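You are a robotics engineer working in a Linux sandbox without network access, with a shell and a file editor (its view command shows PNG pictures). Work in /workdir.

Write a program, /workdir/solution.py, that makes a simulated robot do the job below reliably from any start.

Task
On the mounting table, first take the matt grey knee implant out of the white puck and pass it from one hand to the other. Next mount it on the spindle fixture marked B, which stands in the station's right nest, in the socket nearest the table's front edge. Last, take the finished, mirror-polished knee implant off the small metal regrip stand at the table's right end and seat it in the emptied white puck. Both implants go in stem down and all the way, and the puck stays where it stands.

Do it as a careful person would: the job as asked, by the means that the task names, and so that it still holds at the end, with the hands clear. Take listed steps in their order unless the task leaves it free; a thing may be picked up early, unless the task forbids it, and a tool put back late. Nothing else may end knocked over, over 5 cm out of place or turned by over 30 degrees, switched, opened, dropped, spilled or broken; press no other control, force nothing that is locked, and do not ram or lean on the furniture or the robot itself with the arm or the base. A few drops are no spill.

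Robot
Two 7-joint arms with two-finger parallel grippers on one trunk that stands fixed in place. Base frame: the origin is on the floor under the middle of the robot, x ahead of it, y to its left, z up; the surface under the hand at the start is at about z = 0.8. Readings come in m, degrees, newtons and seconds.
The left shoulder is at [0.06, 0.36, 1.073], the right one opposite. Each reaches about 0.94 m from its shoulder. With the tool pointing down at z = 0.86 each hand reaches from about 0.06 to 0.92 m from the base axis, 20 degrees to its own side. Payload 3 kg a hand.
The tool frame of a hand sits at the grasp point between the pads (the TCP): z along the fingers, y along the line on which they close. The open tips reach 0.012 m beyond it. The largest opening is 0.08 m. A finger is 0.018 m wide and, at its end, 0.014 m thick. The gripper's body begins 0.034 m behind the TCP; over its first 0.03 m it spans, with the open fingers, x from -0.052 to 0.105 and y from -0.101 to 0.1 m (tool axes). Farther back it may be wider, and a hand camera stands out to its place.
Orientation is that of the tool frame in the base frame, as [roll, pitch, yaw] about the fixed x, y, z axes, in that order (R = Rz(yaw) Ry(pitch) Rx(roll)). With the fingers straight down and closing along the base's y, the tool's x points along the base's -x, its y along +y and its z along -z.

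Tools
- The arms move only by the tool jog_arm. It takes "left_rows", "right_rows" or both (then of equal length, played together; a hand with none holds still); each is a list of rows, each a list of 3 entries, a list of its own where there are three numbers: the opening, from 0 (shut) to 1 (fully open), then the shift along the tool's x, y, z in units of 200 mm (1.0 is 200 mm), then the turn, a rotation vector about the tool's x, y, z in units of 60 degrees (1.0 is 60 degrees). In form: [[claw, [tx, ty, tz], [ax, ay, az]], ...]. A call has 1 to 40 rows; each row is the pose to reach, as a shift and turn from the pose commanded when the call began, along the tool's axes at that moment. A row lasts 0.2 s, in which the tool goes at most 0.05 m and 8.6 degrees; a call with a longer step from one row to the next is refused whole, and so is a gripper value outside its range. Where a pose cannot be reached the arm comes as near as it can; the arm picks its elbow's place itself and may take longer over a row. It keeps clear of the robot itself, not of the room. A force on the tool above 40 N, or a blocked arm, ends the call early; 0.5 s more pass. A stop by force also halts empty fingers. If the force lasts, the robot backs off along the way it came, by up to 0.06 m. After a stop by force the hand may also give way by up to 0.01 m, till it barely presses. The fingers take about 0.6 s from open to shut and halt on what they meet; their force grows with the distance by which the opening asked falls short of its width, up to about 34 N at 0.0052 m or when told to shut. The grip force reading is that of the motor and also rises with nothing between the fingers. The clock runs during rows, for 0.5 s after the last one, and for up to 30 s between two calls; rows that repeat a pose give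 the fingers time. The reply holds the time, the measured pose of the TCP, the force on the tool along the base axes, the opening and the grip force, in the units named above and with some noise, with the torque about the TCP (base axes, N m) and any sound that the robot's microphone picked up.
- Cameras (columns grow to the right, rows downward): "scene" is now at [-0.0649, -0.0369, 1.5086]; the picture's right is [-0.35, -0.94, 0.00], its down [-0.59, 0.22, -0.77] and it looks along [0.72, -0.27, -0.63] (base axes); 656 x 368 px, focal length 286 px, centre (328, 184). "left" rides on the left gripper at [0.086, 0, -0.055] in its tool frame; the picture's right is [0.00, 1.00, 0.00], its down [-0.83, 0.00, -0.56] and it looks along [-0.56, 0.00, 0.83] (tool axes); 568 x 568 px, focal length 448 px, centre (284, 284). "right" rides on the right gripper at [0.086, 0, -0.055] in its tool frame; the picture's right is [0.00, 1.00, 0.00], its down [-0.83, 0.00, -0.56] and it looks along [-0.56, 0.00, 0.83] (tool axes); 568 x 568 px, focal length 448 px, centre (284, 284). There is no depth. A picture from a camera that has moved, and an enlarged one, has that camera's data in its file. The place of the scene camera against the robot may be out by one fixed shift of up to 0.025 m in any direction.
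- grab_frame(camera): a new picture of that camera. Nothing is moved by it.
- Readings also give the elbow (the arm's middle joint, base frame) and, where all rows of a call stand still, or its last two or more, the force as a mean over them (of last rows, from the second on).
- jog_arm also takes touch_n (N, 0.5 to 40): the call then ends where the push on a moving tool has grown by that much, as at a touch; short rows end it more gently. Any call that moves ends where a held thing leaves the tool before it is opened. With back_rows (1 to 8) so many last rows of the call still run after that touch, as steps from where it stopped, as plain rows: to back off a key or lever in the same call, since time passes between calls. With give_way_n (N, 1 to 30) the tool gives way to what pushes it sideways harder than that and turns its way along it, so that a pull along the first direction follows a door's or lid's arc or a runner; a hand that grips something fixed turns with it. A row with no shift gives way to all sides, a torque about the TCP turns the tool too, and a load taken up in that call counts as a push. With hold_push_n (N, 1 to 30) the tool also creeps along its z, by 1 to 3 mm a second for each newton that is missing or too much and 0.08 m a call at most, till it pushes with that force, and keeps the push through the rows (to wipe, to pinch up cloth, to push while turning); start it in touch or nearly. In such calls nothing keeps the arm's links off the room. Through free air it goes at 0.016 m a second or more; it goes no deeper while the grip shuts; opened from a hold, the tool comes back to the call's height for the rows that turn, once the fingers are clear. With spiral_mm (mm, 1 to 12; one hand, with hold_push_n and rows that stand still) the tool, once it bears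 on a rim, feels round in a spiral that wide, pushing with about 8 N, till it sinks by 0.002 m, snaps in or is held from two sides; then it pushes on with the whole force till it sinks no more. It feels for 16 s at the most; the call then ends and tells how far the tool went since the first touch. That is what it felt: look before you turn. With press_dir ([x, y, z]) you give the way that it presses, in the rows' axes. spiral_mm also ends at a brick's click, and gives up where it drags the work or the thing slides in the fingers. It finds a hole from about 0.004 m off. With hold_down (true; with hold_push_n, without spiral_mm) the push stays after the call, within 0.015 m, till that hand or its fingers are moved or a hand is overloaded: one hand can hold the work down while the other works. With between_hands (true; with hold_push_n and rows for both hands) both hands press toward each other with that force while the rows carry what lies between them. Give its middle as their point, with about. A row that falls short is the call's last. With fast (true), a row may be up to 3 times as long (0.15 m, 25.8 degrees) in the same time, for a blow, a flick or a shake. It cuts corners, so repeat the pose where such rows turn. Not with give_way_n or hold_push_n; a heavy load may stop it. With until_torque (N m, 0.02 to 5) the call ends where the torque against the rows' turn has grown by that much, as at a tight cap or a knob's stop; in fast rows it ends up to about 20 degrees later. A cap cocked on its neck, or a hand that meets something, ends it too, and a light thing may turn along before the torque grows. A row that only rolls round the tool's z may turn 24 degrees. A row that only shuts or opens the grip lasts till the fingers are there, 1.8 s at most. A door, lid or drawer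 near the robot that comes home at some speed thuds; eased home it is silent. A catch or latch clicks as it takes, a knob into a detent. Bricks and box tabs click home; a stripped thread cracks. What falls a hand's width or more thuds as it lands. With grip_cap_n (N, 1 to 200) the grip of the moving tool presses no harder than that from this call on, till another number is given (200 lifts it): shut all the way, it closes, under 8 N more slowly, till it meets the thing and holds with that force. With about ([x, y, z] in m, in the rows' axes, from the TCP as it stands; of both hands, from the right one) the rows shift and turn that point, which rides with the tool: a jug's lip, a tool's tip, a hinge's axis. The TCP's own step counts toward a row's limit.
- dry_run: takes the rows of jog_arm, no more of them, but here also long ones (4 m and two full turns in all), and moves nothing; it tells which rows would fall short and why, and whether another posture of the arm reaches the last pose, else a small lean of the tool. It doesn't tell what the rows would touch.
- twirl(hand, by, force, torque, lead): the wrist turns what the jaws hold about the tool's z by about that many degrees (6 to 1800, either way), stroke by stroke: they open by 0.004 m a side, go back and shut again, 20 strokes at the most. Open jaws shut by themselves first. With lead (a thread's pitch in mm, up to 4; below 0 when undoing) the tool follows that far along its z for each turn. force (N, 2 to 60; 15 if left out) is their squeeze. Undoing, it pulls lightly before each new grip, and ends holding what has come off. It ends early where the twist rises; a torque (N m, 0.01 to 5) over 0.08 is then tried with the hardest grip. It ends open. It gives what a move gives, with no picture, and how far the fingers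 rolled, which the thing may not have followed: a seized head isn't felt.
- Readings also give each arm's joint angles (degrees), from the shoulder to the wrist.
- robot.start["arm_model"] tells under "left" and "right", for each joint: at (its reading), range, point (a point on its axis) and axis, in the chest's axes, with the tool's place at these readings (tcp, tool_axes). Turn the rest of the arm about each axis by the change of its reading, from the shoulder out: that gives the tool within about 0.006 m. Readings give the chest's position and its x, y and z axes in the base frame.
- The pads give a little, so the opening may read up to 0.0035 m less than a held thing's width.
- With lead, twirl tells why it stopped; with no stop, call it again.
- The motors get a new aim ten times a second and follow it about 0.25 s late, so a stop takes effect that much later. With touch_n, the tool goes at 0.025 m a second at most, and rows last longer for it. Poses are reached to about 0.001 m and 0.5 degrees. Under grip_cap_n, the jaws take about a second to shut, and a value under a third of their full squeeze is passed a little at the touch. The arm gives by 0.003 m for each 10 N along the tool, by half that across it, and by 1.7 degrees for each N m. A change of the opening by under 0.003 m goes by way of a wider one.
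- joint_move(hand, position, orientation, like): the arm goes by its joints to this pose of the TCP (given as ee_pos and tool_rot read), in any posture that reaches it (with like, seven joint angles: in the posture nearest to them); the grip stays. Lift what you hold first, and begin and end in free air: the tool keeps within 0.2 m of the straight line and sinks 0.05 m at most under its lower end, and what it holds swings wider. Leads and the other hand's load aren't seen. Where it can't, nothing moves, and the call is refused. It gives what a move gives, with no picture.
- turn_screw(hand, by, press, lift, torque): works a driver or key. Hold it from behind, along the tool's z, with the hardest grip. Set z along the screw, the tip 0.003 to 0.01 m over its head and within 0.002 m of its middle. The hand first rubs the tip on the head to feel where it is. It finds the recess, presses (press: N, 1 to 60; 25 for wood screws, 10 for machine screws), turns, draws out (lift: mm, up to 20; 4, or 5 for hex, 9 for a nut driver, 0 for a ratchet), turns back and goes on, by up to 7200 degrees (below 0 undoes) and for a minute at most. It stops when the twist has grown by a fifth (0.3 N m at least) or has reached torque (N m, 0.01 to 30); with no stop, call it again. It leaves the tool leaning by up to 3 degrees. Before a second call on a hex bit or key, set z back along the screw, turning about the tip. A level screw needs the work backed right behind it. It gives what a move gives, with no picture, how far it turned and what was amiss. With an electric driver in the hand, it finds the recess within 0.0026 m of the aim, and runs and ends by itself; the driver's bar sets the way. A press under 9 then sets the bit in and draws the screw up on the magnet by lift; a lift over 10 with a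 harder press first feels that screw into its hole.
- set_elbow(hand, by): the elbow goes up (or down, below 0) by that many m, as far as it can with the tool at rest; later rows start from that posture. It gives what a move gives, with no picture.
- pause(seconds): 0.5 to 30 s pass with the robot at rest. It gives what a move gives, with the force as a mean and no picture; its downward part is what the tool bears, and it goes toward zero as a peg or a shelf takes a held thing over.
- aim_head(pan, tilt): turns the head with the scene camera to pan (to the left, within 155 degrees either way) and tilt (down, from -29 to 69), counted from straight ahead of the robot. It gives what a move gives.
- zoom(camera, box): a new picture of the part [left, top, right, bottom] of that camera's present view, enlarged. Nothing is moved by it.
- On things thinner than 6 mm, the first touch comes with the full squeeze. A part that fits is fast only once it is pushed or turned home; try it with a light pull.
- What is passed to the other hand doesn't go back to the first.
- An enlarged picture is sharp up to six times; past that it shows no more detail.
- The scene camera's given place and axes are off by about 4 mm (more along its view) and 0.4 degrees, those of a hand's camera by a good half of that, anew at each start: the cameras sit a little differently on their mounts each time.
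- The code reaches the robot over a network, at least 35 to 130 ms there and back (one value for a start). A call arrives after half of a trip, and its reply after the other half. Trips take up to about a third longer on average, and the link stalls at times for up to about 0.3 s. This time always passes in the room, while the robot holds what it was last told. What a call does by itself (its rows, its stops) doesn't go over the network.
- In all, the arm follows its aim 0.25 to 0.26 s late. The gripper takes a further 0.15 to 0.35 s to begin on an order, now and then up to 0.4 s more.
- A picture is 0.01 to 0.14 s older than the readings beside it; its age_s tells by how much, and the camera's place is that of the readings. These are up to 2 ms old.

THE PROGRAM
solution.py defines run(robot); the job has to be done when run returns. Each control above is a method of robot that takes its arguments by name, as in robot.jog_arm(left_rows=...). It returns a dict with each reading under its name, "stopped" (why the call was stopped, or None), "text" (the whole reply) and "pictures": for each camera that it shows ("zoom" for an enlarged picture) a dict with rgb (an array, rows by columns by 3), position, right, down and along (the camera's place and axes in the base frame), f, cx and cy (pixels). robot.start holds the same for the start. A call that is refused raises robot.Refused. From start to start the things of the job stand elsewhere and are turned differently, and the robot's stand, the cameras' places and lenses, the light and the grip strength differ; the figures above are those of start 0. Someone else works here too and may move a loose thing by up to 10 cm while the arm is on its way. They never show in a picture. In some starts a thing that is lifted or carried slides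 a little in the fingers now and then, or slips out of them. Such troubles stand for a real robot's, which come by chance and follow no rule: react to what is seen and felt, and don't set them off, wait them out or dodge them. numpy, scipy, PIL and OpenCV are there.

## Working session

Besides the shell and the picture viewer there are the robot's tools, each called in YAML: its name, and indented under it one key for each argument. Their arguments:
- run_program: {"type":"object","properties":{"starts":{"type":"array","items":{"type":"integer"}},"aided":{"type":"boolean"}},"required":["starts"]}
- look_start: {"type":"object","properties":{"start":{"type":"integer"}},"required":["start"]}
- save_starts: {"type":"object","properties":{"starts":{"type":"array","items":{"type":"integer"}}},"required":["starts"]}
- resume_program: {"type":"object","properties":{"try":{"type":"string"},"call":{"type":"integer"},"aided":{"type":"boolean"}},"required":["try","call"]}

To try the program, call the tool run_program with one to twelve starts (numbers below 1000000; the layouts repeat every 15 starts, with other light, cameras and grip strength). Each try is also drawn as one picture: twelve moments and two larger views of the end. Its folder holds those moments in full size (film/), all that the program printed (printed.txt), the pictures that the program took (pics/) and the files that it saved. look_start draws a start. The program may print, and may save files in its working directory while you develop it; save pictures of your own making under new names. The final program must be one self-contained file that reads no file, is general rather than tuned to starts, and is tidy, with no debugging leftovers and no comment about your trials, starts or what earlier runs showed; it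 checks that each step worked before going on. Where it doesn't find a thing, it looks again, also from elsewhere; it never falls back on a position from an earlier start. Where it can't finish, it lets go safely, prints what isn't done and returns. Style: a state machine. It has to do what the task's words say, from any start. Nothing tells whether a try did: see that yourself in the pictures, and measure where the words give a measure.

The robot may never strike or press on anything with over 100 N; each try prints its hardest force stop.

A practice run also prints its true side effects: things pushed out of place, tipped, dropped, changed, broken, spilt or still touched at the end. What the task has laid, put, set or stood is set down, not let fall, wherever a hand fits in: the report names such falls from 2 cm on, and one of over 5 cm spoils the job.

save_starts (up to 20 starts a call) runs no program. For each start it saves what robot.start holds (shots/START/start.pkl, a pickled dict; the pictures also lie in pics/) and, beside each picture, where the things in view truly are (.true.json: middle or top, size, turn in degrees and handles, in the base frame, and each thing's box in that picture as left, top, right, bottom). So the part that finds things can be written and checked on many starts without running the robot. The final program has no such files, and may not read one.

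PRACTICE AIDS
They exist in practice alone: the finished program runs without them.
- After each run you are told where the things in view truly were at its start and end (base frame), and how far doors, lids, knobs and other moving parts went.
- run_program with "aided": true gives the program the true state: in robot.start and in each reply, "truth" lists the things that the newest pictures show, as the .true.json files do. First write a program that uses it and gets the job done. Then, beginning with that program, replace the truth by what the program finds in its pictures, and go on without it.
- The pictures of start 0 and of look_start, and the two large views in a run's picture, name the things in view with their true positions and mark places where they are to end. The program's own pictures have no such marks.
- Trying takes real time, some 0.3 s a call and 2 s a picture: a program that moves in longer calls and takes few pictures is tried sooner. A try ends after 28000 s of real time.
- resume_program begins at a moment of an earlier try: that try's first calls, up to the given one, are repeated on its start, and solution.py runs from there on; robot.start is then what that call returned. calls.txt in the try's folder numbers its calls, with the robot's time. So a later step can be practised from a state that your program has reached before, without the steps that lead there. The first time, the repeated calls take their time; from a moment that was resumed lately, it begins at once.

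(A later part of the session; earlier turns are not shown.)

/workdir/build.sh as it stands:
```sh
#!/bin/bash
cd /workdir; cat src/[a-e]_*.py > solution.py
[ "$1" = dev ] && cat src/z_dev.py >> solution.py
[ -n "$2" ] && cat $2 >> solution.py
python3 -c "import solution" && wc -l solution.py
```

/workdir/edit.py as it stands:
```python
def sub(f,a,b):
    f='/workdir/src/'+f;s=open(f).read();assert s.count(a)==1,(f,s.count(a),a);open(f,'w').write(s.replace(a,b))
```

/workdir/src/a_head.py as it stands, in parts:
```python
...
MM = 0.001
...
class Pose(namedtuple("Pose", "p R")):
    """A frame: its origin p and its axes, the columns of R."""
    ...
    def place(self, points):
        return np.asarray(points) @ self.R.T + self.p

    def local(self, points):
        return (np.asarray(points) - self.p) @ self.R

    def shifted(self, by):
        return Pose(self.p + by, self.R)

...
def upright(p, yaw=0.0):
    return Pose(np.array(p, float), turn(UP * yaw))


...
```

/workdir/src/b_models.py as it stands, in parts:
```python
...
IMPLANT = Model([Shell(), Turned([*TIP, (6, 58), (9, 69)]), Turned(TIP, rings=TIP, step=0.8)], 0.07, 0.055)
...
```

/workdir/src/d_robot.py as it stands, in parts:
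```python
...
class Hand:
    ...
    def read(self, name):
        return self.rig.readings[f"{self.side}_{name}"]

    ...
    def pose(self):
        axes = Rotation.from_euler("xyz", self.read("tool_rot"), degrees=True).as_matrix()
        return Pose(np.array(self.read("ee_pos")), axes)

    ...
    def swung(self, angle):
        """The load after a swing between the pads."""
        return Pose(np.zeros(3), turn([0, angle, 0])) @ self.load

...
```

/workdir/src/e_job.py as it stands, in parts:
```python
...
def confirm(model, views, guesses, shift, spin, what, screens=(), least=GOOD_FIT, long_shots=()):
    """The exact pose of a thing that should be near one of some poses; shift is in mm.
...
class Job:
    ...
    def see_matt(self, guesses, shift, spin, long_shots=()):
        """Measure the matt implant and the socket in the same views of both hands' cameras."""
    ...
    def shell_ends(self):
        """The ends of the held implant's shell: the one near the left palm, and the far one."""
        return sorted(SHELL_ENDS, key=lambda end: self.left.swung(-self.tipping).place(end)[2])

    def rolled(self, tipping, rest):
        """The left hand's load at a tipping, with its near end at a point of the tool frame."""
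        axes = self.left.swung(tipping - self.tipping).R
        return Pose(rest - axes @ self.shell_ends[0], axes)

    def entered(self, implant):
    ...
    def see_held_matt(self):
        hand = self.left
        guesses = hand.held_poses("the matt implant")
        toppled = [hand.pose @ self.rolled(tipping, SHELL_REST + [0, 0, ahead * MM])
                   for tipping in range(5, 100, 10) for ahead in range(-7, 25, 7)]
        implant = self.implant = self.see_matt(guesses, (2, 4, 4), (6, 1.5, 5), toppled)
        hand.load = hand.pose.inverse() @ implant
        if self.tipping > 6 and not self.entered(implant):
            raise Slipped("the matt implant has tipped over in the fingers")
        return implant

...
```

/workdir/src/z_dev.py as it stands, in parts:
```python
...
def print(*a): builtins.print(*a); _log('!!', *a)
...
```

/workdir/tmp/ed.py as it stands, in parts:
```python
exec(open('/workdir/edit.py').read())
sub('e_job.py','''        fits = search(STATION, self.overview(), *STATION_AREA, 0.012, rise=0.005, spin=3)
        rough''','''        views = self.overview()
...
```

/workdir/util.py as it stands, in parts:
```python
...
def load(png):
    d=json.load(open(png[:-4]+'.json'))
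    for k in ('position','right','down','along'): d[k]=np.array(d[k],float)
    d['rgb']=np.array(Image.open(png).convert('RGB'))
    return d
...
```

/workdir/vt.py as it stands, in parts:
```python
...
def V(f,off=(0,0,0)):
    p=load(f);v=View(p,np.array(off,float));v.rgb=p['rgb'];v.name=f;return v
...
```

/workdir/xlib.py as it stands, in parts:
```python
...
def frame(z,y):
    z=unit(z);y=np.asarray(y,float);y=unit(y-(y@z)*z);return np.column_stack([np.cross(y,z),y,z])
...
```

```bash
cd /workdir; cat src/d_robot.py; cat src/z_dev.py; cat tmp/inject2.py
```

```text
# ------------------------------------------------------------------ robot

class Trouble(Exception):
    """A step did not work."""

    attempts = 4


class Lost(Trouble):
    """A hand no longer holds its load."""


class Slipped(Trouble):
    """A load has tipped over in the fingers."""

    attempts = 7


def require(condition, complaint):
    if not condition:
        raise Trouble(complaint)


class Rig:
    """The robot and its newest readings."""

    def __init__(self, robot):
        self.robot = robot
        self.readings = dict(robot.start)

    def call(self, control, **arguments):
        try:
            reply = getattr(self.robot, control)(**arguments)
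        except self.robot.Refused as refusal:
            raise Trouble(f"{control} was refused: {refusal}") from None
        self.readings.update(reply)
        return reply

    def picture(self, camera):
        return self.call("grab_frame", camera=camera)["pictures"][camera]

    def look_round(self, pan, tilt):
        self.call("aim_head", pan=pan, tilt=tilt)
        return View(self.picture("scene"))


class Hand:
    """One arm with its gripper and camera."""

    FULL_OPENING = 0.08
    SHOULDER = {"left": (0.06, 0.36, 1.073), "right": (0.06, -0.36, 1.073)}

    def __init__(self, rig, side):
        self.rig, self.side = rig, side
        self.opening = self.FULL_OPENING
        self.plain = View(rig.readings["pictures"][side])
        self.mount = self.pose.inverse() @ self.plain.camera
        self.offset = np.zeros(3)
        self.load = None

    def read(self, name):
        return self.rig.readings[f"{self.side}_{name}"]

    @property
    def pose(self):
        axes = Rotation.from_euler("xyz", self.read("tool_rot"), degrees=True).as_matrix()
        return Pose(np.array(self.read("ee_pos")), axes)

    @property
    def gap(self):
        return self.read("finger_gap")

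    # Seeing

    def calibrate(self):
        """Find where the camera really sits, from its picture of the open pads."""
        view = View(self.rig.picture(self.side))
        fit = refine(pads(self.gap), [view], self.pose, [4 * MM] * 3, (0, 0, 0), rounds=16)
        require(fit.score > 0.4, f"the {self.side} camera does not show its pads clearly")
        self.offset = view.camera.R.T @ (self.pose.p - fit.pose.p)

    def look(self, target=None, size=None):
        """A new view; with a target, an enlarged one that spans that size there."""
        if target is None:
            return View(self.rig.picture(self.side), self.offset)
        point = (self.pose @ self.mount).local(target)
        half = min(self.plain.f * size / point[2], self.plain.size.min()) / 2
        middle = np.clip(self.plain.centre + self.plain.f * point[:2] / point[2], half, self.plain.size - half)
        reply = self.rig.call("zoom", camera=self.side, box=np.r_[middle - half, middle + half].tolist())
        return View(reply["pictures"]["zoom"], self.offset)

    def viewpoint(self, target, azimuth, tilt, distance):
        """The pose in which the camera looks straight at a target."""
        axes = tool_axes(azimuth, tilt)
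        return Pose(target - axes @ (self.mount.p + distance * self.mount.R[:, 2]), axes)

    # Moving

    def jog(self, poses, **options):
        here = self.pose.inverse()
        steps = [here @ pose for pose in poses]
        rows = [[self.opening / self.FULL_OPENING, (s.p / 0.2).tolist(), (turn_of(s.R) / 60).tolist()] for s in steps]
        return self.rig.call("jog_arm", **{f"{self.side}_rows": rows}, **options)["stopped"]

    def follow(self, way, step=0.04, touch=None):
        """Go through some poses in straight lines. With a touch force: tell whether it got through."""
        poses, last = [], self.pose
        for goal in way:
            spin = turn_of(last.R.T @ goal.R)
            count = int(1 + max(np.linalg.norm(goal.p - last.p) / step, np.linalg.norm(spin) / 7))
            shares = np.arange(1, count + 1) / count
            poses += [Pose(last.p + t * (goal.p - last.p), last.R @ turn(t * spin)) for t in shares]
            last = goal
        for i in range(0, len(poses), 38):
            part = poses[i:i + 38]
            stopped = self.jog(part + part[-1:] * 2, **({"touch_n": touch} if touch else {}))
            if stopped and touch:
                return False
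            require(not stopped, f"the {self.side} hand was stopped: {stopped}")
            distance, angle = gap_between(self.pose, part[-1])
            require(distance < 10 * MM and angle < 4, f"the {self.side} hand fell short of its aim")
        return True

    def centre(self, goal):
        """Take out what error a move has left."""
        for _ in range(3):
            miss = self.pose.p - goal.p
            if np.hypot(*miss[:2]) < 0.8 * MM and abs(miss[2]) < 1.5 * MM:
                break
            self.follow([goal], 0.01)

    def shift(self, by, step=0.02, touch=None):
        return self.follow([self.pose.shifted(by)], step, touch)

    def bearing(self, pose):
        return azimuth_of(pose.p - self.SHOULDER[self.side])

    def winding(self, pose):
        """How far the wrist is wound in a pose: 0 to 360, with its stops some 16 from either end."""
        return (azimuth_of(pose.R[:, 1]) + 45 - self.bearing(pose)) % 360

    def fly(self, goal, height=0.0):
        """Go to a pose, not below a height on the way, turning the way that the wrist can go."""
        start = self.pose
        a, b = (pose.shifted(UP * max(0.0, height - pose.p[2])) for pose in (start, goal))
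        sweep = self.winding(b) + self.bearing(b) - self.winding(a) - self.bearing(a)
        rest = turn_of(a.R.T @ turn(-sweep * UP) @ b.R)
        shares = np.linspace(0, 1, 2 + int(abs(sweep) / 90))
        over = [Pose(a.p + t * (b.p - a.p), turn(t * sweep * UP) @ a.R @ turn(t * rest)) for t in shares]
        self.follow(over + [goal])

    def repose(self, goal, joints):
        """Go to a pose by the joints, in the posture nearest to the given one."""
        angles = Rotation.from_matrix(goal.R).as_euler("xyz", degrees=True)
        reply = self.rig.call("joint_move", hand=self.side, position=goal.p.tolist(),
                              orientation=angles.tolist(), like=list(joints))
        require(not reply["stopped"], f"the {self.side} arm was stopped: {reply['stopped']}")
        self.follow([goal])

    # Holding; the load is the held implant's pose in the tool frame.

    def grip(self, opening, force=None):
        self.opening = opening
        self.jog([self.pose], **({"grip_cap_n": force} if force else {}))

    def release(self):
        self.grip(self.FULL_OPENING)
        self.load = None

    @property
    def holding(self):
        return self.load is not None and self.gap > 5 * MM

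    def swung(self, angle):
        """The load after a swing between the pads."""
        return Pose(np.zeros(3), turn([0, angle, 0])) @ self.load

    def held_poses(self, what):
        """Where the load should be, and where it would be had it swung."""
        if not self.holding:
            self.release()
            raise Lost(f"{what} has left the fingers")
        return [self.pose @ self.swung(angle) for angle in (0, -14, 14, -28, 28)]

    def carrying(self, tip, azimuth, tilts):
        """The pose that holds the load upright, with its tip at a place, within a range of tilts."""
        stem = self.load.R[:, 2]
        axes = tool_axes(azimuth, np.clip(np.degrees(np.arctan2(-stem[0], -stem[2])), *tilts))
        return Pose(tip - axes @ self.load.p, axes)


# ---- development instrumentation
import builtins, pickle, sys, time
_LOG = open('log.txt', 'w'); _REC = []; _S = {'n': 0, 'truth': {}, 'job': None}
np.set_printoptions(precision=1, suppress=True, linewidth=200)
def _log(*a): builtins.print(*a, file=_LOG, flush=True)
def print(*a): builtins.print(*a); _log('!!', *a)
_NAMES = {id(v): k for k, v in globals().items() if isinstance(v, Model)}
def _true(name):
    t = _S['truth'].get(name)
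    if t is None: return None
    if 'centre' in t and 'implant' in name: return np.array(t['centre']) - [0, 0, .039], t['yaw'], t['tilt']
    if name == 'spindle fixture': return np.array(t['centre']) - [0, 0, .16], t['yaw'] + 90, 0
    return np.array(t['top']), 0, 0
_call = Rig.call
def call(self, control, **k):
    _S['n'] += 1
    r = _call(self, control, **k)
    for t in r.get('truth', []): _S['truth'][t['name']] = t
    for c, p in r.get('pictures', {}).items(): p['id'] = '%03d_%s' % (_S['n'], c)
    if control in ('jog_arm', 'joint_move'):
        h = k.get('hand') or ('left' if 'left_rows' in k else 'right')
        _log('   %d t%.0f %s %s' % (_S['n'], r['clock'], control[:3], h), len(k.get(h + '_rows', [])), r[h + '_ee_pos'], 'g%.1f' % (r[h + '_finger_gap'] * 1000), 'F', r[h + '_wrist_force'],
             'q', np.round(r[h + '_joint angles']).astype(int).tolist(), (r['stopped'] or '')[:90], r.get('heard', ''))
    if control == 'pause': _log('   %d pause' % _S['n'], r['left_mean force'], r['right_mean force'])
    return r
Rig.call = call
_vinit = View.__init__
def vinit(self, picture, offset=(0, 0, 0)):
    _vinit(self, picture, offset); self.id = picture.get('id'); self.offset = np.array(offset)
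View.__init__ = vinit
def _note(kind, model, views, prior, fit, screens, extra, args):
    name = _NAMES.get(id(model), 'pads'); err = ''
    keys = {'IMPLANT': ['matt knee implant', 'polished knee implant'], 'FULL_PUCK': ['matt knee implant'], 'PUCK': ['white puck socket'],
            'FIXTURE': ['spindle fixture'], 'STATION': ['spindle fixture'], 'SOCKET': ['fixture B socket 1']}.get(name, [])
    ts = [t for t in map(_true, keys) if t is not None]; t = None
    if ts and fit:
        t = min(ts, key=lambda t: np.linalg.norm(t[0] - fit.pose.p))
        mine = fit.pose.place([0, 0, .039]) - [0, 0, .039]
        err = 'ERR %s yaw %.1f tilt %.1f/%s' % ((mine - t[0]) * 1000, wrap(fit.pose.yaw - t[1]), fit.pose.lean, t[2])
    _log(kind, name, [v.id for v in views], 'none' if not fit else 'score %.2f p %s yaw %.1f lean %.1f' % (fit.score, fit.pose.p * 1000, fit.pose.yaw, fit.pose.lean), err, extra)
    _REC.append(dict(kind=kind, model=name, views=[(v.id, v.offset) for v in views], prior=tuple(prior), pose=fit and tuple(fit.pose), score=fit and fit.score, args=args,
                     screens=[(_NAMES[id(m)], tuple(p)) for m, p in screens], true=t, state=_S.get('state')))
    pickle.dump(_REC, open('fits.pkl', 'wb'))
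_refine, _search = refine, search
_last = []
def refine(model, views, pose, shift, spin, screens=(), *a, **k):
    fit = _refine(model, views, pose, shift, spin, screens, *a, **k); _last.append(fit)
    if sys._getframe(1).f_code.co_name == 'calibrate': _note('fit', model, views, pose, fit, screens, 'moved %s' % (pose.local(fit.pose.p) * 1000), (shift, spin))
    return fit
_confirm = confirm
def confirm(model, views, guesses, shift, spin, what, screens=(), *a, **k):
    got = None; pose = guesses[0]; _last.clear()
    try:
        got = _confirm(model, views, guesses, shift, spin, what, screens, *a, **k); return got
    finally:
        fit = next((f for f in _last if f.pose is got), max(_last, key=lambda f: f.score))
        _note('fit', model, views, pose, fit, screens, 'moved %s n/f %s' % (pose.local(fit.pose.p) * 1000, ' '.join('%.2f' % f.score for f in (_last if len(_last) < 12 else _last[:6] + _last[-5:]))), (np.array(shift) * MM, spin))
def search(model, views, middle, *a, **k):
    t = time.process_time(); fits = _search(model, views, middle, *a, **k)
    riv = [f.score for f in fits[1:] if gap_between(f.pose, fits[0].pose)[0] > .03 or gap_between(f.pose, fits[0].pose)[1] > 30]
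    _note('search', model, views, upright(middle), fits[0] if fits else None, k.get('screens', ()), 'rival %.2f %.1fs' % (max(riv, default=0), time.process_time() - t), (a, {x: y for x, y in k.items() if x != 'screens'}))
    return fits
def _wrap(name):
    f = getattr(Job, name)
    def g(self):
        _log('==', name); _S['state'] = name
        return f(self)
    g.__name__ = name; setattr(Job, name, g)
for _n in [n for n, f in vars(Job).items() if callable(f) and f.__code__.co_argcount == 1 and n not in ('run', 'overview', 'see_held_matt', 'see_held_polished', 'see_mounted_matt')]: _wrap(_n)

# emulated slips: the left fingers slacken at chosen moments
import zlib
def run(robot):
    job=Job(robot);left=job.left
    mode=MODES[zlib.crc32(str(robot.start['left_ee_pos']).encode())%len(MODES)];count=Counter()
    _log('!! mode',mode)
    def slip(kind):
        z=[[0,0,0],[0,0,0]];rows=lambda o,n:[[o/0.08,*z]]*n
        if kind=='long': job.rig.call('jog_arm',left_rows=rows(0.0135,8)+rows(0,3))
        if kind=='short': job.rig.call('jog_arm',left_rows=rows(0.0125,2)+rows(0,3))
        if kind=='cap':
            job.rig.call('jog_arm',left_rows=rows(0,5),grip_cap_n=1);job.rig.call('jog_arm',left_rows=rows(0,3),grip_cap_n=200)
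        r=job.rig.call('grab_frame',camera='left');t=[t for t in r.get('truth',[]) if 'matt' in t['name']]
        _log('!! slip',kind,[(x['yaw'],x['tilt'],(left.pose.local(x['centre'])*1000).round(1)) for x in t],left.gap)
    def after(name):
        f=getattr(job,name)
        def g():
            r=f();count[name]+=1
            for n,k,kind in mode:
                if n==name and k==count[name]: slip(kind)
            return r
        g.__name__=name;setattr(job,name,g)
    for n in ('clear_right','see_held_matt'): after(n)
    job.find_polished=lambda:None
    job.run()
MODES=[[('clear_right',1,'long')],[('see_held_matt',2,'long')],[('clear_right',1,'short'),('see_held_matt',2,'short')],[('see_held_matt',1,'long'),('see_held_matt',3,'cap')]]

MODES=[[('clear_right',1,'long'),('see_held_matt',1,'long'),('see_held_matt',2,'short'),('see_held_matt',3,'long')]]
MODES=[[('clear_right',1,'long'),('see_held_matt',2,'short')],[('see_held_matt',1,'short'),('see_held_matt',3,'long')],[('see_held_matt',2,'long')]]
MODES=[[('see_held_matt',2,'short')],[('see_held_matt',2,'long')],[('clear_right',1,'short'),('see_held_matt',2,'short')]]
```

```bash
cd /workdir; ls runs | tail -15; ls runs/074_start3 runs/074_start3/pics | head -80; grep -v '^   ' runs/074_start3/log.txt | tail -40 | cut -c1-260
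```

```text
071_start14
071_start3
071_start4
071_start8
071_start9
072_start3
073_start1
074_start0
074_start1
074_start10
074_start2
074_start3
074_start6
074_start7
074_start8
runs/074_start3:
calls.txt
film
film.png
fits.pkl
log.txt
pics
printed.txt
solution.py

runs/074_start3/pics:
000_left.json
000_left.png
000_right.json
000_right.png
000_scene.json
000_scene.png
002_left.json
002_left.png
005_right.json
005_right.png
008_scene.json
008_scene.png
010_zoom.json
010_zoom.png
013_zoom.json
013_zoom.png
021_scene.json
021_scene.png
024_right.json
024_right.png
026_right.json
026_right.png
029_right.json
029_right.png
032_right.json
032_right.png
040_right.json
040_right.png
044_right.json
044_right.png
057_left.json
057_left.png
058_zoom.json
058_zoom.png
061_left.json
061_left.png
062_zoom.json
062_zoom.png
065_left.json
065_left.png
068_left.json
068_left.png
069_zoom.json
069_zoom.png
079_left.json
079_left.png
080_zoom.json
080_zoom.png
083_left.json
083_left.png
084_zoom.json
084_zoom.png
087_left.json
087_left.png
088_zoom.json
088_zoom.png
091_left.json
091_left.png
092_zoom.json
092_zoom.png
search FULL_PUCK ['017_scene'] score 0.54 p [ 440.3 -313.6  821.3] yaw -90.2 lean 0.0 ERR [ -6.7 -13.6   1.3] yaw -0.2 tilt 0.0/0 rival 0.37 2.2s
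search PUCK ['019_right', '021_right'] score 0.47 p [ 447.  -299.9  818.9] yaw 0.0 lean 0.0 ERR [ 0.   0.1 -1.1] yaw 0.0 tilt 0.0/0 rival 0.14 1.3s
search IMPLANT ['019_right', '021_right'] score 0.57 p [ 446.9 -299.5  818.9] yaw -90.4 lean 0.0 ERR [-0.1  0.5 -1.1] yaw -0.4 tilt 0.0/0 rival 0.44 1.6s
== hook_matt
fit IMPLANT ['023_right'] score 0.66 p [ 448.4 -300.3  819.9] yaw -90.3 lean 0.9 ERR [ 0.8 -0.  -0.1] yaw -0.3 tilt 0.9/0 moved [0.8 1.5 0.9] n/f 0.64 0.66
fit IMPLANT ['026_right'] score 0.56 p [ 448.1 -300.1  820. ] yaw -90.0 lean 0.6 ERR [ 0.8  0.1 -0. ] yaw -0.0 tilt 0.6/0 moved [-0.2 -0.3  0.1] n/f 0.56 0.56
== lift_matt
fit IMPLANT ['032_right'] score 0.59 p [ 448.6 -300.3  873.8] yaw -89.8 lean 0.6 ERR [ 0.9 -0.1 -0.2] yaw 0.2 tilt 0.6/0 moved [ 0.   0.4 -0.1] n/f 0.59 0.59 0.59 0.59 0.59 0.28
== hand_over
fit IMPLANT ['035_right'] score 0.61 p [ 626.8   18.1 1029. ] yaw -98.9 lean 0.5 ERR [ 0.1  0.4 -0. ] yaw 0.1 tilt 0.5/0 moved [ 0.3 -0.4  0.2] n/f 0.61 0.61 0.61 0.61 0.59 0.21
== clear_right
== watch_socket
== bring_matt
fit IMPLANT ['045_left', '046_zoom'] score 0.49 p [ 786.6   -7.8 1075.3] yaw -99.3 lean 0.5 ERR [0.2 0.2 0.3] yaw 0.7 tilt 0.5/0 moved [-0.2  0.3  0.1] n/f 0.49 0.50 0.50 0.49 0.25 0.36
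fit SOCKET ['045_left', '046_zoom'] score 0.37 p [ 794.6   -9.6 1029.7] yaw 0.0 lean 0.0 ERR [-0.4  0.4 -0.3] yaw 0.0 tilt 0.0/0 moved [-0.  -0.5 -0.1] n/f 0.37 0.37
== insert_matt
fit IMPLANT ['048_left', '049_zoom'] score 0.49 p [ 793.8  -10.9 1060.1] yaw -100.1 lean 0.3 ERR [-0.5  0.1  0.1] yaw -0.1 tilt 0.3/0 moved [0.3 0.  0.1] n/f 0.49 0.49 0.49 0.49 0.37 0.39
fit SOCKET ['048_left', '049_zoom'] score 0.45 p [ 794.3  -10.1 1030.3] yaw 0.0 lean 0.0 ERR [-0.7 -0.1  0.3] yaw 0.0 tilt 0.0/0 moved [-0.2 -0.5  0.6] n/f 0.45 0.45
!! slip long [(-82.0, 33, array([-6.2,  0. , 15.9]))] 0.0109
fit IMPLANT ['054_left', '055_zoom'] score 0.43 p [ 785.1   -9.5 1058.3] yaw -82.8 lean 33.5 ERR [-0.6  0.2 -0.2] yaw 0.2 tilt 33.5/34 moved [ 0.  -7.4 -3. ] n/f 0.12 0.21 0.17 0.19 0.13 0.29 0.43 0.43 0.26 0.20 0.33
fit SOCKET ['054_left', '055_zoom'] score 0.43 p [ 794.3  -10.1 1030.4] yaw 0.0 lean 0.0 ERR [-0.7 -0.1  0.4] yaw 0.0 tilt 0.0/0 moved [-0.   0.   0.1] n/f 0.43 0.43
!! insert_matt: the matt implant has tipped over in the fingers
== set_upright
== bring_matt
fit IMPLANT ['062_left', '063_zoom'] score 0.19 p [ 787.4  -10.  1066.7] yaw -81.9 lean 6.9 ERR [-13.1   3.4  -6.6] yaw -19.9 tilt 6.9/0 moved [ 8.4  5.  -5.1] n/f 0.08 0.09 0.19 0.13 0.16 0.12 0.16 0.14 0.13 0.14 0.11
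!! bring_matt: the matt implant is not seen where it was expected
== bring_matt
fit IMPLANT ['065_left', '066_zoom'] score 0.17 p [ 783.2   -2.  1075.8] yaw -71.2 lean 15.8 ERR [-1.3  5.3  0.3] yaw -9.2 tilt 15.8/1 moved [2.1 1.2 2.9] n/f 0.08 0.10 0.11 0.14 0.04 0.14 0.17 0.14 0.14 0.08 0.13
!! bring_matt: the matt implant is not seen where it was expected
== bring_matt
fit IMPLANT ['068_left', '069_zoom'] score 0.18 p [ 796.7  -11.  1073.8] yaw -87.7 lean 16.1 ERR [-8.7  2.  -1.7] yaw -25.7 tilt 16.1/0 moved [12.7 13.1  2.2] n/f 0.08 0.09 0.18 0.11 0.05 0.11 0.14 0.13 0.12 0.10 0.15
!! bring_matt: the matt implant is not seen where it was expected
== bring_matt
fit IMPLANT ['071_left', '072_zoom'] score 0.19 p [ 796.3  -10.9 1074.5] yaw -88.4 lean 15.8 ERR [-8.9  2.3 -1. ] yaw -26.4 tilt 15.8/0 moved [12.5 12.9  2.4] n/f 0.10 0.09 0.19 0.12 0.18 0.11 0.12 0.13 0.10 0.16 0.13
!! bring_matt: the matt implant is not seen where it was expected
== give_up
== lay_down_left
!! give_up: the left hand was stopped: stopped in row 7 (left hand): the held thing left the tool; the commanded pose is now the measured one
== give_up
!! Not done: mounting the matt implant on fixture B; seating the polished implant in the puck
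```

```bash
cd /workdir; cat show.py; cat util.py | head -80; cat edit.py
```

```text
# show.py run cols size id[:span]...   overlays of the recorded fits that used these pictures
exec(open('fitlib.py').read())
run=glob.glob('runs/%s'%sys.argv[1])[0];cols=int(sys.argv[2]);size=int(sys.argv[3]);R=pickle.load(open(run+'/fits.pkl','rb'));ims=[]
files=sorted(glob.glob(run+'/pics/*.png'))[3:];calls=[int(l.split()[0]) for l in open(run+'/calls.txt') if l.split()[-1] in('grab_frame','zoom')];FILE=dict(zip(calls,files))
for a in sys.argv[4:]:
    n,*span=a.split(':');f=FILE[int(n)];id_='%03d_'%int(n)+f.split('_')[-1][:-4];items=[];off=(0,0,0);c=None
    for r in R:
        for i,o in r['views']:
            if i==id_ and r['pose'] and r['model']!='pads':
                off=o;items.append((globals()[r['model']],Pose(*r['pose']),[(globals()[m],Pose(*p)) for m,p in r['screens']]));c=Pose(*r['pose']).place(items[-1][0].middle) if c is None else c
    v=V(f,off);ims.append(draw(v,items,size,(c,float(span[0]))) if span else draw(v,items,size/v.size.max()))
sheet(ims,cols)
import json,pickle,numpy as np,cv2
from PIL import Image
def load(png):
    d=json.load(open(png[:-4]+'.json'))
    for k in ('position','right','down','along'): d[k]=np.array(d[k],float)
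    d['rgb']=np.array(Image.open(png).convert('RGB'))
    return d
def proj(p,P):
    P=np.asarray(P,float)-p['position']
    z=P@p['along']
    return np.stack([p['cx']+p['f']*(P@p['right'])/z,p['cy']+p['f']*(P@p['down'])/z],-1)
def ray(p,uv):
    uv=np.asarray(uv,float)
    d=p['along']+((uv[...,0:1]-p['cx'])/p['f'])*p['right']+((uv[...,1:2]-p['cy'])/p['f'])*p['down']
    return d/np.linalg.norm(d,axis=-1,keepdims=True)
def onz(p,uv,z):
    d=ray(p,uv); t=(z-p['position'][2])/d[...,2:3]
    return p['position']+t*d
def tri(obs):
    A=np.zeros((3,3));b=np.zeros(3)
    for p,uv in obs:
        d=ray(p,uv);M=np.eye(3)-np.outer(d,d);A+=M;b+=M@p['position']
    X=np.linalg.solve(A,b)
    return X,[np.round(proj(p,X)-uv,1) for p,uv in obs]
def ortho(p,z,x0,x1,y0,y1,res=0.001):
    xs=np.arange(x1,x0,-res);ys=np.arange(y1,y0,-res)
    X,Y=np.meshgrid(xs,ys,indexing='ij')
    uv=proj(p,np.stack([X,Y,np.full_like(X,z)],-1)).astype(np.float32)-0.5
    return cv2.remap(p['rgb'],uv[...,0],uv[...,1],cv2.INTER_LINEAR)
def sub(f,a,b):
    f='/workdir/src/'+f;s=open(f).read();assert s.count(a)==1,(f,s.count(a),a);open(f,'w').write(s.replace(a,b))
```

```bash
cd /workdir; cat fitlib.py; cat > tmp/twist.py <<'EOF'
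exec(open('fitlib.py').read())
run='runs/074_start3';R=pickle.load(open(run+'/fits.pkl','rb'))
files=sorted(glob.glob(run+'/pics/*.png'))[3:];calls=[int(l.split()[0]) for l in open(run+'/calls.txt') if l.split()[-1] in('grab_frame','zoom')]
print(len(files),len(calls))
for r in R[-8:]: print(r['model'],[v[0] for v in r['views']],r['score'],r['true'])
print(open(run+'/calls.txt').read()[-2500:])
EOF
python3 tmp/twist.py
```

```text
exec(open('/workdir/vt.py').read())
def cma(f,x0,sig,iters=40,n=None,seed=0,verbose=False):
    """maximise f"""
    x0=np.array(x0,float);sig=np.array(sig,float);N=len(x0);rng=np.random.default_rng(seed)
    lam=n or 4+int(3*np.log(N))*2;mu=lam//2;w=np.log(mu+.5)-np.log(np.arange(1,mu+1));w/=w.sum();me=1/np.sum(w**2)
    cc=(4+me/N)/(N+4+2*me/N);cs=(me+2)/(N+me+5);c1=2/((N+1.3)**2+me);cm=min(1-c1,2*(me-2+1/me)/((N+2)**2+me));ds=1+2*max(0,np.sqrt((me-1)/(N+1))-1)+cs
    pc=np.zeros(N);ps=np.zeros(N);C=np.eye(N);m=np.zeros(N);s=1.0;chi=np.sqrt(N)*(1-1/(4*N))
    for it in range(iters):
        D,B=np.linalg.eigh(C);D=np.sqrt(np.maximum(D,1e-12));z=rng.normal(size=(lam,N));y=(z*D)@B.T
        v=np.array([f(x0+sig*(m+s*yy)) for yy in y]);o=np.argsort(-v)[:mu];yw=w@y[o];m=m+s*yw
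        ps=(1-cs)*ps+np.sqrt(cs*(2-cs)*me)*(B@(w@z[o]));pc=(1-cc)*pc+np.sqrt(cc*(2-cc)*me)*yw
        C=(1-c1-cm)*C+c1*np.outer(pc,pc)+cm*(y[o].T*w)@y[o];s*=np.exp(cs/ds*(np.linalg.norm(ps)/chi-1))
        if verbose and it%verbose==0: print(it,round(v.max(),4),round(s,3),flush=True)
    x=x0+sig*m
    return x,f(x)
def setcam(v,x):
    if not hasattr(v,'cam0'): v.cam0=v.camera
    v.camera=v.cam0@Pose(np.array(x[:3])*MM,turn(np.array(x[3:6],float)))
def score(v,model,pose,blur,screens=(),total=False):
    P,T=model.edges(pose,v.camera.p,screens);P=pose.place(P);s=v.shows(P,3)
    if not s.any(): return 0
    return float(v.agreement(P[s][None],T[s]@pose.R.T,blur)[0])/(1 if total else max(30,s.sum()))
MOUNT=Pose(np.array([85.64,0,-54.63])*MM,np.array([[0,-0.8272,-0.5619],[1,0,0],[0,-0.5619,0.8272]]))
def calib(pic,gap=0.08):
    v=View(pic);tool=v.camera@MOUNT.inverse()
    fit=refine(pads(gap),[v],tool,[0.004]*3,[0,0,0],rounds=16)
    return v.camera.R.T@(tool.p-fit.pose.p),fit.score
27 27
IMPLANT ['048_left', '049_zoom'] 0.48524191859749477 (array([ 0.79, -0.01,  1.06]), -100.0, 0)
SOCKET ['048_left', '049_zoom'] 0.4527042188473085 (array([ 0.8 , -0.01,  1.03]), 0, 0)
IMPLANT ['054_left', '055_zoom'] 0.43371590928053344 (array([ 0.81, -0.01,  1.05]), -83.0, 34)
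SOCKET ['054_left', '055_zoom'] 0.42855810640332714 (array([ 0.8 , -0.01,  1.03]), 0, 0)
IMPLANT ['062_left', '063_zoom'] 0.19288479799565855 (array([ 0.8 , -0.01,  1.07]), -62.0, 0)
IMPLANT ['065_left', '066_zoom'] 0.16592392355681354 (array([ 0.8 , -0.01,  1.07]), -62.0, 1)
IMPLANT ['068_left', '069_zoom'] 0.17893815305435912 (array([ 0.8 , -0.01,  1.07]), -62.0, 0)
IMPLANT ['071_left', '072_zoom'] 0.1949994955665466 (array([ 0.8 , -0.01,  1.07]), -62.0, 0)
1 4.1 s jog_arm
2 4.2 s grab_frame
3 6.4 s jog_arm
4 6.6 s grab_frame
5 8.5 s jog_arm
6 9.8 s aim_head
7 9.9 s grab_frame
8 14.3 s jog_arm
9 14.5 s zoom
10 17.4 s jog_arm
11 17.6 s zoom
12 23.8 s jog_arm
13 28.9 s joint_move
14 30.2 s jog_arm
15 31.9 s jog_arm
16 33.0 s aim_head
17 33.1 s grab_frame
18 40.3 s jog_arm
19 40.4 s grab_frame
20 44.0 s jog_arm
21 44.1 s grab_frame
22 49.5 s jog_arm
23 49.7 s grab_frame
24 51.4 s jog_arm
25 54.3 s jog_arm
26 54.5 s grab_frame
27 56.0 s jog_arm
28 57.3 s jog_arm
29 59.2 s jog_arm
30 61.9 s jog_arm
31 64.7 s jog_arm
32 65.0 s grab_frame
33 69.2 s jog_arm
34 71.3 s jog_arm
35 71.4 s grab_frame
36 73.9 s jog_arm
37 76.8 s jog_arm
38 78.0 s jog_arm
39 79.3 s jog_arm
40 81.0 s jog_arm
41 83.2 s jog_arm
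42 87.5 s jog_arm
43 89.7 s jog_arm
44 92.4 s jog_arm
45 92.6 s grab_frame
46 92.8 s zoom
47 96.9 s jog_arm
48 97.1 s grab_frame
49 97.3 s zoom
50 103.0 s jog_arm
51 103.1 s grab_frame
52 104.2 s jog_arm
53 105.5 s jog_arm
54 105.6 s grab_frame
55 105.8 s zoom
56 116.0 s jog_arm
57 121.4 s jog_arm
58 122.8 s jog_arm
59 127.0 s jog_arm
60 128.3 s jog_arm
61 130.2 s jog_arm
62 130.4 s grab_frame
63 130.6 s zoom
64 139.0 s jog_arm
65 139.1 s grab_frame
66 139.3 s zoom
67 149.4 s jog_arm
68 149.6 s grab_frame
69 149.8 s zoom
70 160.3 s jog_arm
71 160.5 s grab_frame
72 160.8 s zoom
73 169.9 s jog_arm
74 173.8 s jog_arm
75 175.2 s jog_arm
76 177.7 s jog_arm
77 179.7 s jog_arm
78 180.6 s jog_arm
79 182.3 s jog_arm
80 183.9 s jog_arm
81 186.2 s jog_arm
```

```bash
cd /workdir; cat vt.py | head -40; cat > tmp/twist.py <<'EOF'
exec(open('fitlib.py').read())
import time
run='runs/074_start3';R=pickle.load(open(run+'/fits.pkl','rb'))
files=sorted(glob.glob(run+'/pics/*.png'))[3:];calls=[int(l.split()[0]) for l in open(run+'/calls.txt') if l.split()[-1] in('grab_frame','zoom')]
FILE=dict(zip(calls,files))
for r in R[-4:]:
    views=[V(FILE[int(i[:3])],o) for i,o in r['views']]
    prior=Pose(*r['prior']);screens=[(globals()[m],Pose(*p)) for m,p in r['screens']]
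    hand=screens[1][1]
    shots=[prior.shifted(ahead*MM*hand.R[:,2])@upright((0,0,0),by) for by in (-40,-20,20,40) for ahead in (-8,0,8,16)]
    t=time.time()
    try:
        p=confirm(IMPLANT,views,[prior],(2,4,4),(6,1.5,5),'x',screens,long_shots=shots)
        print(p.place([0,0,.039])*1000-[0,0,39]-r['true'][0]*1000,p.yaw,p.lean,r['true'][1:],hand.local(p.p)*1000,hand.local(prior.p)*1000,time.time()-t)
    except Trouble as e: print(e)
EOF
python3 tmp/twist.py
```

```text
import glob,json,time,pickle,sys
from util import load
for f in ('a_head','b_models','c_vision'): exec(open('/workdir/src/%s.py'%f).read())
np.set_printoptions(precision=2,suppress=True,linewidth=170)
def V(f,off=(0,0,0)):
    p=load(f);v=View(p,np.array(off,float));v.rgb=p['rgb'];v.name=f;return v
def draw(v,items,zoom=1.0,crop=None,edges=False):
    im=v.rgb[...,::-1].copy()
    if edges: im=np.dstack([np.clip(np.hypot(*v.edges.transpose(2,0,1))*255,0,255).astype(np.uint8)]*3)
    o=np.zeros(2)
    if crop is not None:
        c,size=crop;uv=v.project(c);h=v.f*size/2/v.camera.local(c)[2];o=uv-h;zoom=zoom/(2*h)
        n=int(round(2*h*zoom));im=cv2.warpAffine(im,np.array([[zoom,0,-o[0]*zoom],[0,zoom,-o[1]*zoom]]),(n,n),flags=cv2.INTER_CUBIC)
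    else:
        im=cv2.warpAffine(im,np.array([[zoom,0,0],[0,zoom,0]],float),tuple((v.size*zoom).astype(int)),flags=cv2.INTER_CUBIC)
    cols=[(0,0,255),(0,255,0),(255,128,0),(0,255,255)]
    for k,it in enumerate(items):
        m,pose=it[:2];P,T=m.edges(pose,v.camera.p,it[2] if len(it)>2 else ())
        for u in (v.project(pose.place(P))-o)*zoom:
            if np.abs(u).max()<5000: cv2.circle(im,tuple(np.round(u*16).astype(int)),18,cols[k%4],-1,cv2.LINE_AA,4)
    cv2.putText(im,v.name[-30:],(3,12),0,0.4,(0,255,255),1)
    return im
def sheet(ims,cols,out='tmp/a.png'):
    h=max(i.shape[0] for i in ims);w=max(i.shape[1] for i in ims);rows=-(-len(ims)//cols)
    S=np.zeros((rows*h,cols*w,3),np.uint8)
    for k,i in enumerate(ims): S[k//cols*h:k//cols*h+i.shape[0],k%cols*w:k%cols*w+i.shape[1]]=i
    cv2.imwrite(out,S)Traceback (most recent call last):
  File "/workdir/tmp/twist.py", line 13, in <module>
    p=confirm(IMPLANT,views,[prior],(2,4,4),(6,1.5,5),'x',screens,long_shots=shots)
      ^^^^^^^
NameError: name 'confirm' is not defined

During handling of the above exception, another exception occurred:

Traceback (most recent call last):
  File "/workdir/tmp/twist.py", line 15, in <module>
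    except Trouble as e: print(e)
           ^^^^^^^
NameError: name 'Trouble' is not defined
```

```bash
cd /workdir; sed -i "1a for f in ('d_robot','e_job'): exec(open('/workdir/src/%s.py'%f).read())" tmp/twist.py; python3 tmp/twist.py
```

```text
[-0.75  0.01 -0.11] -62.58934416345188 0.0918268116860272 (-62.0, 0) [24.74 -0.06 15.07] [26.66  6.97 -0.09] 5.241500616073608
[-0.01 -0.37  0.08] -62.31222571078896 0.6052439164012802 (-62.0, 1) [24.36 -0.24 14.91] [26.66  6.97 -0.09] 5.108838319778442
[-0.18 -0.6  -0.52] -62.311283276598175 0.5492444215623268 (-62.0, 0) [24.57 -0.58 14.84] [26.66  6.97 -0.09] 5.1586267948150635
[-0.04 -0.37  0.07] -62.17907293595683 0.275300419160216 (-62.0, 0) [24.47 -0.4  14.73] [26.66  6.97 -0.09] 5.199896335601807
```

```bash
cd /workdir; cp -r src src_bak3; python3 - <<'EOF'
from edit import sub
sub('e_job.py','''        """The left hand's load at a tipping, with its near end at a point of the tool frame."""
        axes = self.left.swung(tipping - self.tipping).R
        return Pose(rest - axes @ self.shell_ends[0], axes)
''','''        """The left hand's load at a tipping, with its stem between the pads and its near end on a rest."""
        axes = self.left.swung(tipping - self.tipping).R
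        return Pose((rest - axes @ self.shell_ends[0]) * [1, 0, 1], axes)
''')
sub('e_job.py','''        implant = self.implant = self.see_matt(guesses, (2, 4, 4), (6, 1.5, 5), toppled)
''','''        twisted = [guesses[0].shifted(ahead * MM * hand.pose.R[:, 2]) @ upright((0, 0, 0), twist)
                   for twist in (-40, -20, 20, 40) for ahead in (-8, 0, 8, 16)]
        implant = self.implant = self.see_matt(guesses, (2, 4, 4), (6, 1.5, 5), toppled + twisted)
''')
EOF
./build.sh dev tmp/inject2.py; cat slips.py
```

```text
1250 solution.py
import sys,glob,re
for d in sorted(glob.glob('runs/%s*'%sys.argv[1]),key=lambda d:int(d.split('start')[1])):
    L=open(d+'/log.txt').read().split('\n');o=[];on=False;st=''
    for l in L:
        l=re.sub(' +',' ',l)
        if l.startswith('=='): st=l[3:]; o.append('|UP' if st=='set_upright' else '|CHK' if st=='check_matt' else '')
        if l.startswith('!! slip'): on=True;o.append('<%s>'%re.sub(r'array|[\[\]()]','',l[8:]))
        elif on and l.startswith('fit IMPLANT'):
            o.append('%s:%s/%s(%s)'%(re.search(r"\['(\d+)",l).group(1),re.search(r'lean (\S+)',l).group(1),re.search(r'tilt \S+/(\S+)',l).group(1) if 'tilt' in l else '',re.search(r'score (\S+)',l).group(1)[1:]))
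        elif on and 'stopped in' in l and l[0]==' ': o.append('[%s z%s]'%(l.split()[0],re.search(r'\[\S+ \S+ (\S+)\]',l).group(1)))
    print(d[5:],' '.join(x for x in o if x))
```

run_program:
  starts: [3,0,5,9,12,13]
  aided: true

```text
start 3: the program ran to its end; ended at 201 s after 86 calls; force stops 0; side effects: none; picture: runs/075_start3/film.png
truly, at the start (base frame, m): matt knee implant middle [0.447, -0.3, 0.859], turned -90.0 degrees; fixture B socket 1 top [0.795, -0.01, 1.03], turned -110.0 degrees; polished knee implant middle [0.645, -0.65, 1.029], turned -30.0 degrees; white puck socket top [0.447, -0.3, 0.82], turned -90.0 degrees
truly, at the end (base frame, m): matt knee implant middle [0.795, -0.01, 1.069], turned -94.0 degrees; fixture B socket 1 top [0.795, -0.01, 1.03], turned -110.0 degrees; white puck socket top [0.448, -0.3, 0.82], turned -90.0 degrees; spindle fixture middle [0.85, -0.01, 1.19], turned -90.0 degrees; catch tray middle [0.612, -0.02, 0.807], turned -90.0 degrees; right turning nest middle [0.85, -0.01, 0.959], turned to -0.1 degrees (shut 0.0, open 360.0); catch tray middle [0.612, 0.3, 0.807], turned -90.0 degrees; left turning nest middle [0.85, 0.31, 0.959], turned to 0.0 degrees (shut 0.0, open 360.0); spindle fixture middle [0.85, 0.31, 1.19], turned -90.0 degrees; middle table drawer middle [0.57, 0.257, 0.665], slid to 0.0 (shut 0.0, open 0.38)
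truly, parts that move: right turning nest turns from 0 (shut) to 360 (open) degrees: -0 at the start, -0.1 to -0 on the way, -0.1 at the end; left turning nest turns from 0 (shut) to 360 (open) degrees: 0 at the start, 0 to 0 on the way, 0 at the end; middle table drawer slides from 0 (shut) to 380 (open) mm: 0 at the start, 0 to 0 on the way, 0 at the end; right table drawer slides from 0 (shut) to 380 (open) mm: 0 at the start, 0 to 0 on the way, 0 at the end
insert_matt: the matt implant has tipped over in the fingers
Not done: seating the polished implant in the puck

start 0: the program ran to its end; ended at 201 s after 92 calls; force stops 0; side effects: none; picture: runs/075_start0/film.png
truly, at the start (base frame, m): matt knee implant middle [0.53, -0.3, 0.859], turned -90.0 degrees; fixture B socket 1 top [0.845, -0.01, 1.03], turned -110.0 degrees; polished knee implant middle [0.695, -0.65, 1.029], turned -30.0 degrees; white puck socket top [0.53, -0.3, 0.82], turned -90.0 degrees; spindle fixture middle [0.9, -0.01, 1.19], turned -90.0 degrees
truly, at the end (base frame, m): matt knee implant middle [0.844, -0.01, 1.069], turned -99.0 degrees; fixture B socket 1 top [0.845, -0.01, 1.03], turned -110.0 degrees; white puck socket top [0.53, -0.3, 0.82], turned -90.0 degrees; spindle fixture middle [0.9, -0.01, 1.19], turned -90.0 degrees; catch tray middle [0.695, -0.02, 0.807], turned -90.0 degrees; right turning nest middle [0.9, -0.01, 0.959], turned to 0.2 degrees (shut 0.0, open 360.0); catch tray middle [0.695, 0.3, 0.807], turned -90.0 degrees; left turning nest middle [0.9, 0.31, 0.959], turned to 0.0 degrees (shut 0.0, open 360.0); spindle fixture middle [0.9, 0.31, 1.19], turned -90.0 degrees; middle table drawer middle [0.62, 0.257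, 0.665], slid to 0.0 (shut 0.0, open 0.38)
truly, parts that move: right turning nest turns from 0 (shut) to 360 (open) degrees: -0 at the start, -0 to 0.2 on the way, 0.2 at the end; left turning nest turns from 0 (shut) to 360 (open) degrees: 0 at the start, 0 to 0 on the way, 0 at the end; middle table drawer slides from 0 (shut) to 380 (open) mm: 0 at the start, 0 to 0 on the way, 0 at the end; right table drawer slides from 0 (shut) to 380 (open) mm: 0 at the start, 0 to 0 on the way, 0 at the end
insert_matt: the matt implant has tipped over in the fingers
Not done: seating the polished implant in the puck

start 5: the program ran to its end; ended at 174 s after 78 calls; force stops 0; side effects: none; picture: runs/075_start5/film.png
truly, at the start (base frame, m): matt knee implant middle [0.505, -0.3, 0.859], turned -90.0 degrees; fixture B socket 1 top [0.845, -0.01, 1.03], turned -110.0 degrees; polished knee implant middle [0.695, -0.65, 1.029], turned -30.0 degrees; white puck socket top [0.505, -0.3, 0.82], turned -90.0 degrees
truly, at the end (base frame, m): matt knee implant middle [0.844, -0.011, 1.069], turned -66.0 degrees; fixture B socket 1 top [0.845, -0.01, 1.03], turned -110.0 degrees; white puck socket top [0.505, -0.3, 0.82], turned -90.0 degrees; spindle fixture middle [0.9, -0.01, 1.19], turned -90.0 degrees; catch tray middle [0.67, -0.02, 0.807], turned -90.0 degrees; right turning nest middle [0.9, -0.01, 0.959], turned to 0.0 degrees (shut 0.0, open 360.0); catch tray middle [0.67, 0.3, 0.807], turned -90.0 degrees; left turning nest middle [0.9, 0.31, 0.959], turned to 0.0 degrees (shut 0.0, open 360.0); spindle fixture middle [0.9, 0.31, 1.19], turned -90.0 degrees; middle table drawer middle [0.62, 0.257, 0.665], slid to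 0.0 (shut 0.0, open 0.38)
truly, parts that move: right turning nest turns from 0 (shut) to 360 (open) degrees: -0 at the start, -0 to -0 on the way, 0 at the end; left turning nest turns from 0 (shut) to 360 (open) degrees: 0 at the start, 0 to 0 on the way, 0 at the end; middle table drawer slides from 0 (shut) to 380 (open) mm: 0 at the start, 0 to 0 on the way, 0 at the end; right table drawer slides from 0 (shut) to 380 (open) mm: 0 at the start, 0 to 0 on the way, 0 at the end
insert_matt: the matt implant has tipped over in the fingers
Not done: seating the polished implant in the puck

start 9: the program ran to its end; ended at 233 s after 104 calls; force stops 0; side effects: none; picture: runs/075_start9/film.png
truly, at the start (base frame, m): matt knee implant middle [0.411, -0.3, 0.859], turned -90.0 degrees; fixture B socket 1 top [0.745, -0.01, 1.03], turned -110.0 degrees; polished knee implant middle [0.578, -0.666, 1.029], turned 133.0 degrees; white puck socket top [0.411, -0.3, 0.82], turned -90.0 degrees
truly, at the end (base frame, m): matt knee implant middle [0.743, -0.01, 1.069], turned -99.0 degrees; fixture B socket 1 top [0.745, -0.01, 1.03], turned -110.0 degrees; white puck socket top [0.411, -0.3, 0.82], turned -90.0 degrees; spindle fixture middle [0.8, -0.01, 1.19], turned -90.0 degrees; catch tray middle [0.576, -0.02, 0.807], turned -90.0 degrees; right turning nest middle [0.8, -0.01, 0.959], turned to -0.1 degrees (shut 0.0, open 360.0); catch tray middle [0.576, 0.3, 0.807], turned -90.0 degrees; left turning nest middle [0.8, 0.31, 0.959], turned to 0.0 degrees (shut 0.0, open 360.0); spindle fixture middle [0.8, 0.31, 1.19], turned -90.0 degrees; middle table drawer middle [0.52, 0.257, 0.665], slid to 0.0 (shut 0.0,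 open 0.38)
truly, parts that move: right turning nest turns from 0 (shut) to 360 (open) degrees: -0 at the start, -0.1 to -0 on the way, -0.1 at the end; left turning nest turns from 0 (shut) to 360 (open) degrees: 0 at the start, 0 to 0 on the way, 0 at the end; middle table drawer slides from 0 (shut) to 380 (open) mm: 0 at the start, 0 to 0 on the way, 0 at the end; right table drawer slides from 0 (shut) to 380 (open) mm: 0 at the start, 0 to 0 on the way, 0 at the end
bring_matt: the matt implant has tipped over in the fingers
insert_matt: the matt implant has tipped over in the fingers
bring_matt: the matt implant has tipped over in the fingers
Not done: seating the polished implant in the puck

start 12: the program ran to its end; ended at 205 s after 95 calls; force stops 0; side effects: none; picture: runs/075_start12/film.png
truly, at the start (base frame, m): matt knee implant middle [0.422, -0.3, 0.859], turned -90.0 degrees; fixture B socket 1 top [0.745, -0.01, 1.03], turned -110.0 degrees; polished knee implant middle [0.595, -0.65, 1.029], turned -30.0 degrees; spindle fixture middle [0.8, -0.01, 1.19], turned -90.0 degrees
truly, at the end (base frame, m): matt knee implant middle [0.744, -0.011, 1.069], turned -66.0 degrees; fixture B socket 1 top [0.745, -0.01, 1.03], turned -110.0 degrees; white puck socket top [0.422, -0.3, 0.82], turned -90.0 degrees; spindle fixture middle [0.8, -0.01, 1.19], turned -90.0 degrees; catch tray middle [0.587, -0.02, 0.807], turned -90.0 degrees; right turning nest middle [0.8, -0.01, 0.959], turned to 0.0 degrees (shut 0.0, open 360.0); catch tray middle [0.587, 0.3, 0.807], turned -90.0 degrees; left turning nest middle [0.8, 0.31, 0.959], turned to 0.0 degrees (shut 0.0, open 360.0); spindle fixture middle [0.8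, 0.31, 1.19], turned -90.0 degrees; middle table drawer middle [0.52, 0.257, 0.665], slid to 0.0 (shut 0.0, open 0.38)
truly, parts that move: right turning nest turns from 0 (shut) to 360 (open) degrees: -0 at the start, -0 to -0 on the way, 0 at the end; left turning nest turns from 0 (shut) to 360 (open) degrees: 0 at the start, 0 to 0 on the way, 0 at the end; middle table drawer slides from 0 (shut) to 380 (open) mm: 0 at the start, 0 to 0 on the way, 0 at the end; right table drawer slides from 0 (shut) to 380 (open) mm: 0 at the start, 0 to 0 on the way, 0 at the end
bring_matt: the matt implant has tipped over in the fingers
bring_matt: the matt implant has tipped over in the fingers
insert_matt: the matt implant has tipped over in the fingers
Not done: seating the polished implant in the puck

start 13: the program ran to its end; ended at 165 s after 84 calls; force stops 0; side effects: none; picture: runs/075_start13/film.png
truly, at the start (base frame, m): matt knee implant middle [0.56, -0.3, 0.859], turned -90.0 degrees; fixture B socket 1 top [0.845, -0.01, 1.03], turned -110.0 degrees; polished knee implant middle [0.695, -0.65, 1.029], turned -30.0 degrees; white puck socket top [0.56, -0.3, 0.82], turned -90.0 degrees; spindle fixture middle [0.9, -0.01, 1.19], turned -90.0 degrees
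truly, at the end (base frame, m): matt knee implant middle [0.844, -0.011, 1.069], turned -61.0 degrees; fixture B socket 1 top [0.845, -0.01, 1.03], turned -110.0 degrees; white puck socket top [0.56, -0.299, 0.82], turned -90.0 degrees; spindle fixture middle [0.9, -0.01, 1.19], turned -90.0 degrees; right turning nest middle [0.9, -0.01, 0.959], turned to 0.0 degrees (shut 0.0, open 360.0); catch tray middle [0.725, -0.02, 0.807], turned -90.0 degrees; catch tray middle [0.725, 0.3, 0.807], turned -90.0 degrees; left turning nest middle [0.9, 0.31, 0.959], turned to 0.0 degrees (shut 0.0, open 360.0); spindle fixture middle [0.9, 0.31, 1.19], turned -90.0 degrees; middle table drawer middle [0.62, 0.257, 0.665], slid to 0.0 (shut 0.0, open 0.38); carrier puck middle [0.56, -0.299, 0.823], turned -90.0 degrees
truly, parts that move: right turning nest turns from 0 (shut) to 360 (open) degrees: -0 at the start, -0 to -0 on the way, 0 at the end; left turning nest turns from 0 (shut) to 360 (open) degrees: 0 at the start, 0 to 0 on the way, 0 at the end; middle table drawer slides from 0 (shut) to 380 (open) mm: 0 at the start, 0 to 0 on the way, 0 at the end; right table drawer slides from 0 (shut) to 380 (open) mm: 0 at the start, 0 to 0 on the way, 0 at the end
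insert_matt: the matt implant has tipped over in the fingers
Not done: seating the polished implant in the puck
```

```bash
cd /workdir; ./build.sh; awk 'length>120{print FILENAME": "FNR}' solution.py; python3 -m pyflakes solution.py 2>&1 | head; grep -n "open(\|pickle\|truth\|_log" solution.py; cp solution.py final_v2.py
```

```text
1148 solution.py
python3.13: No module named pyflakes
```

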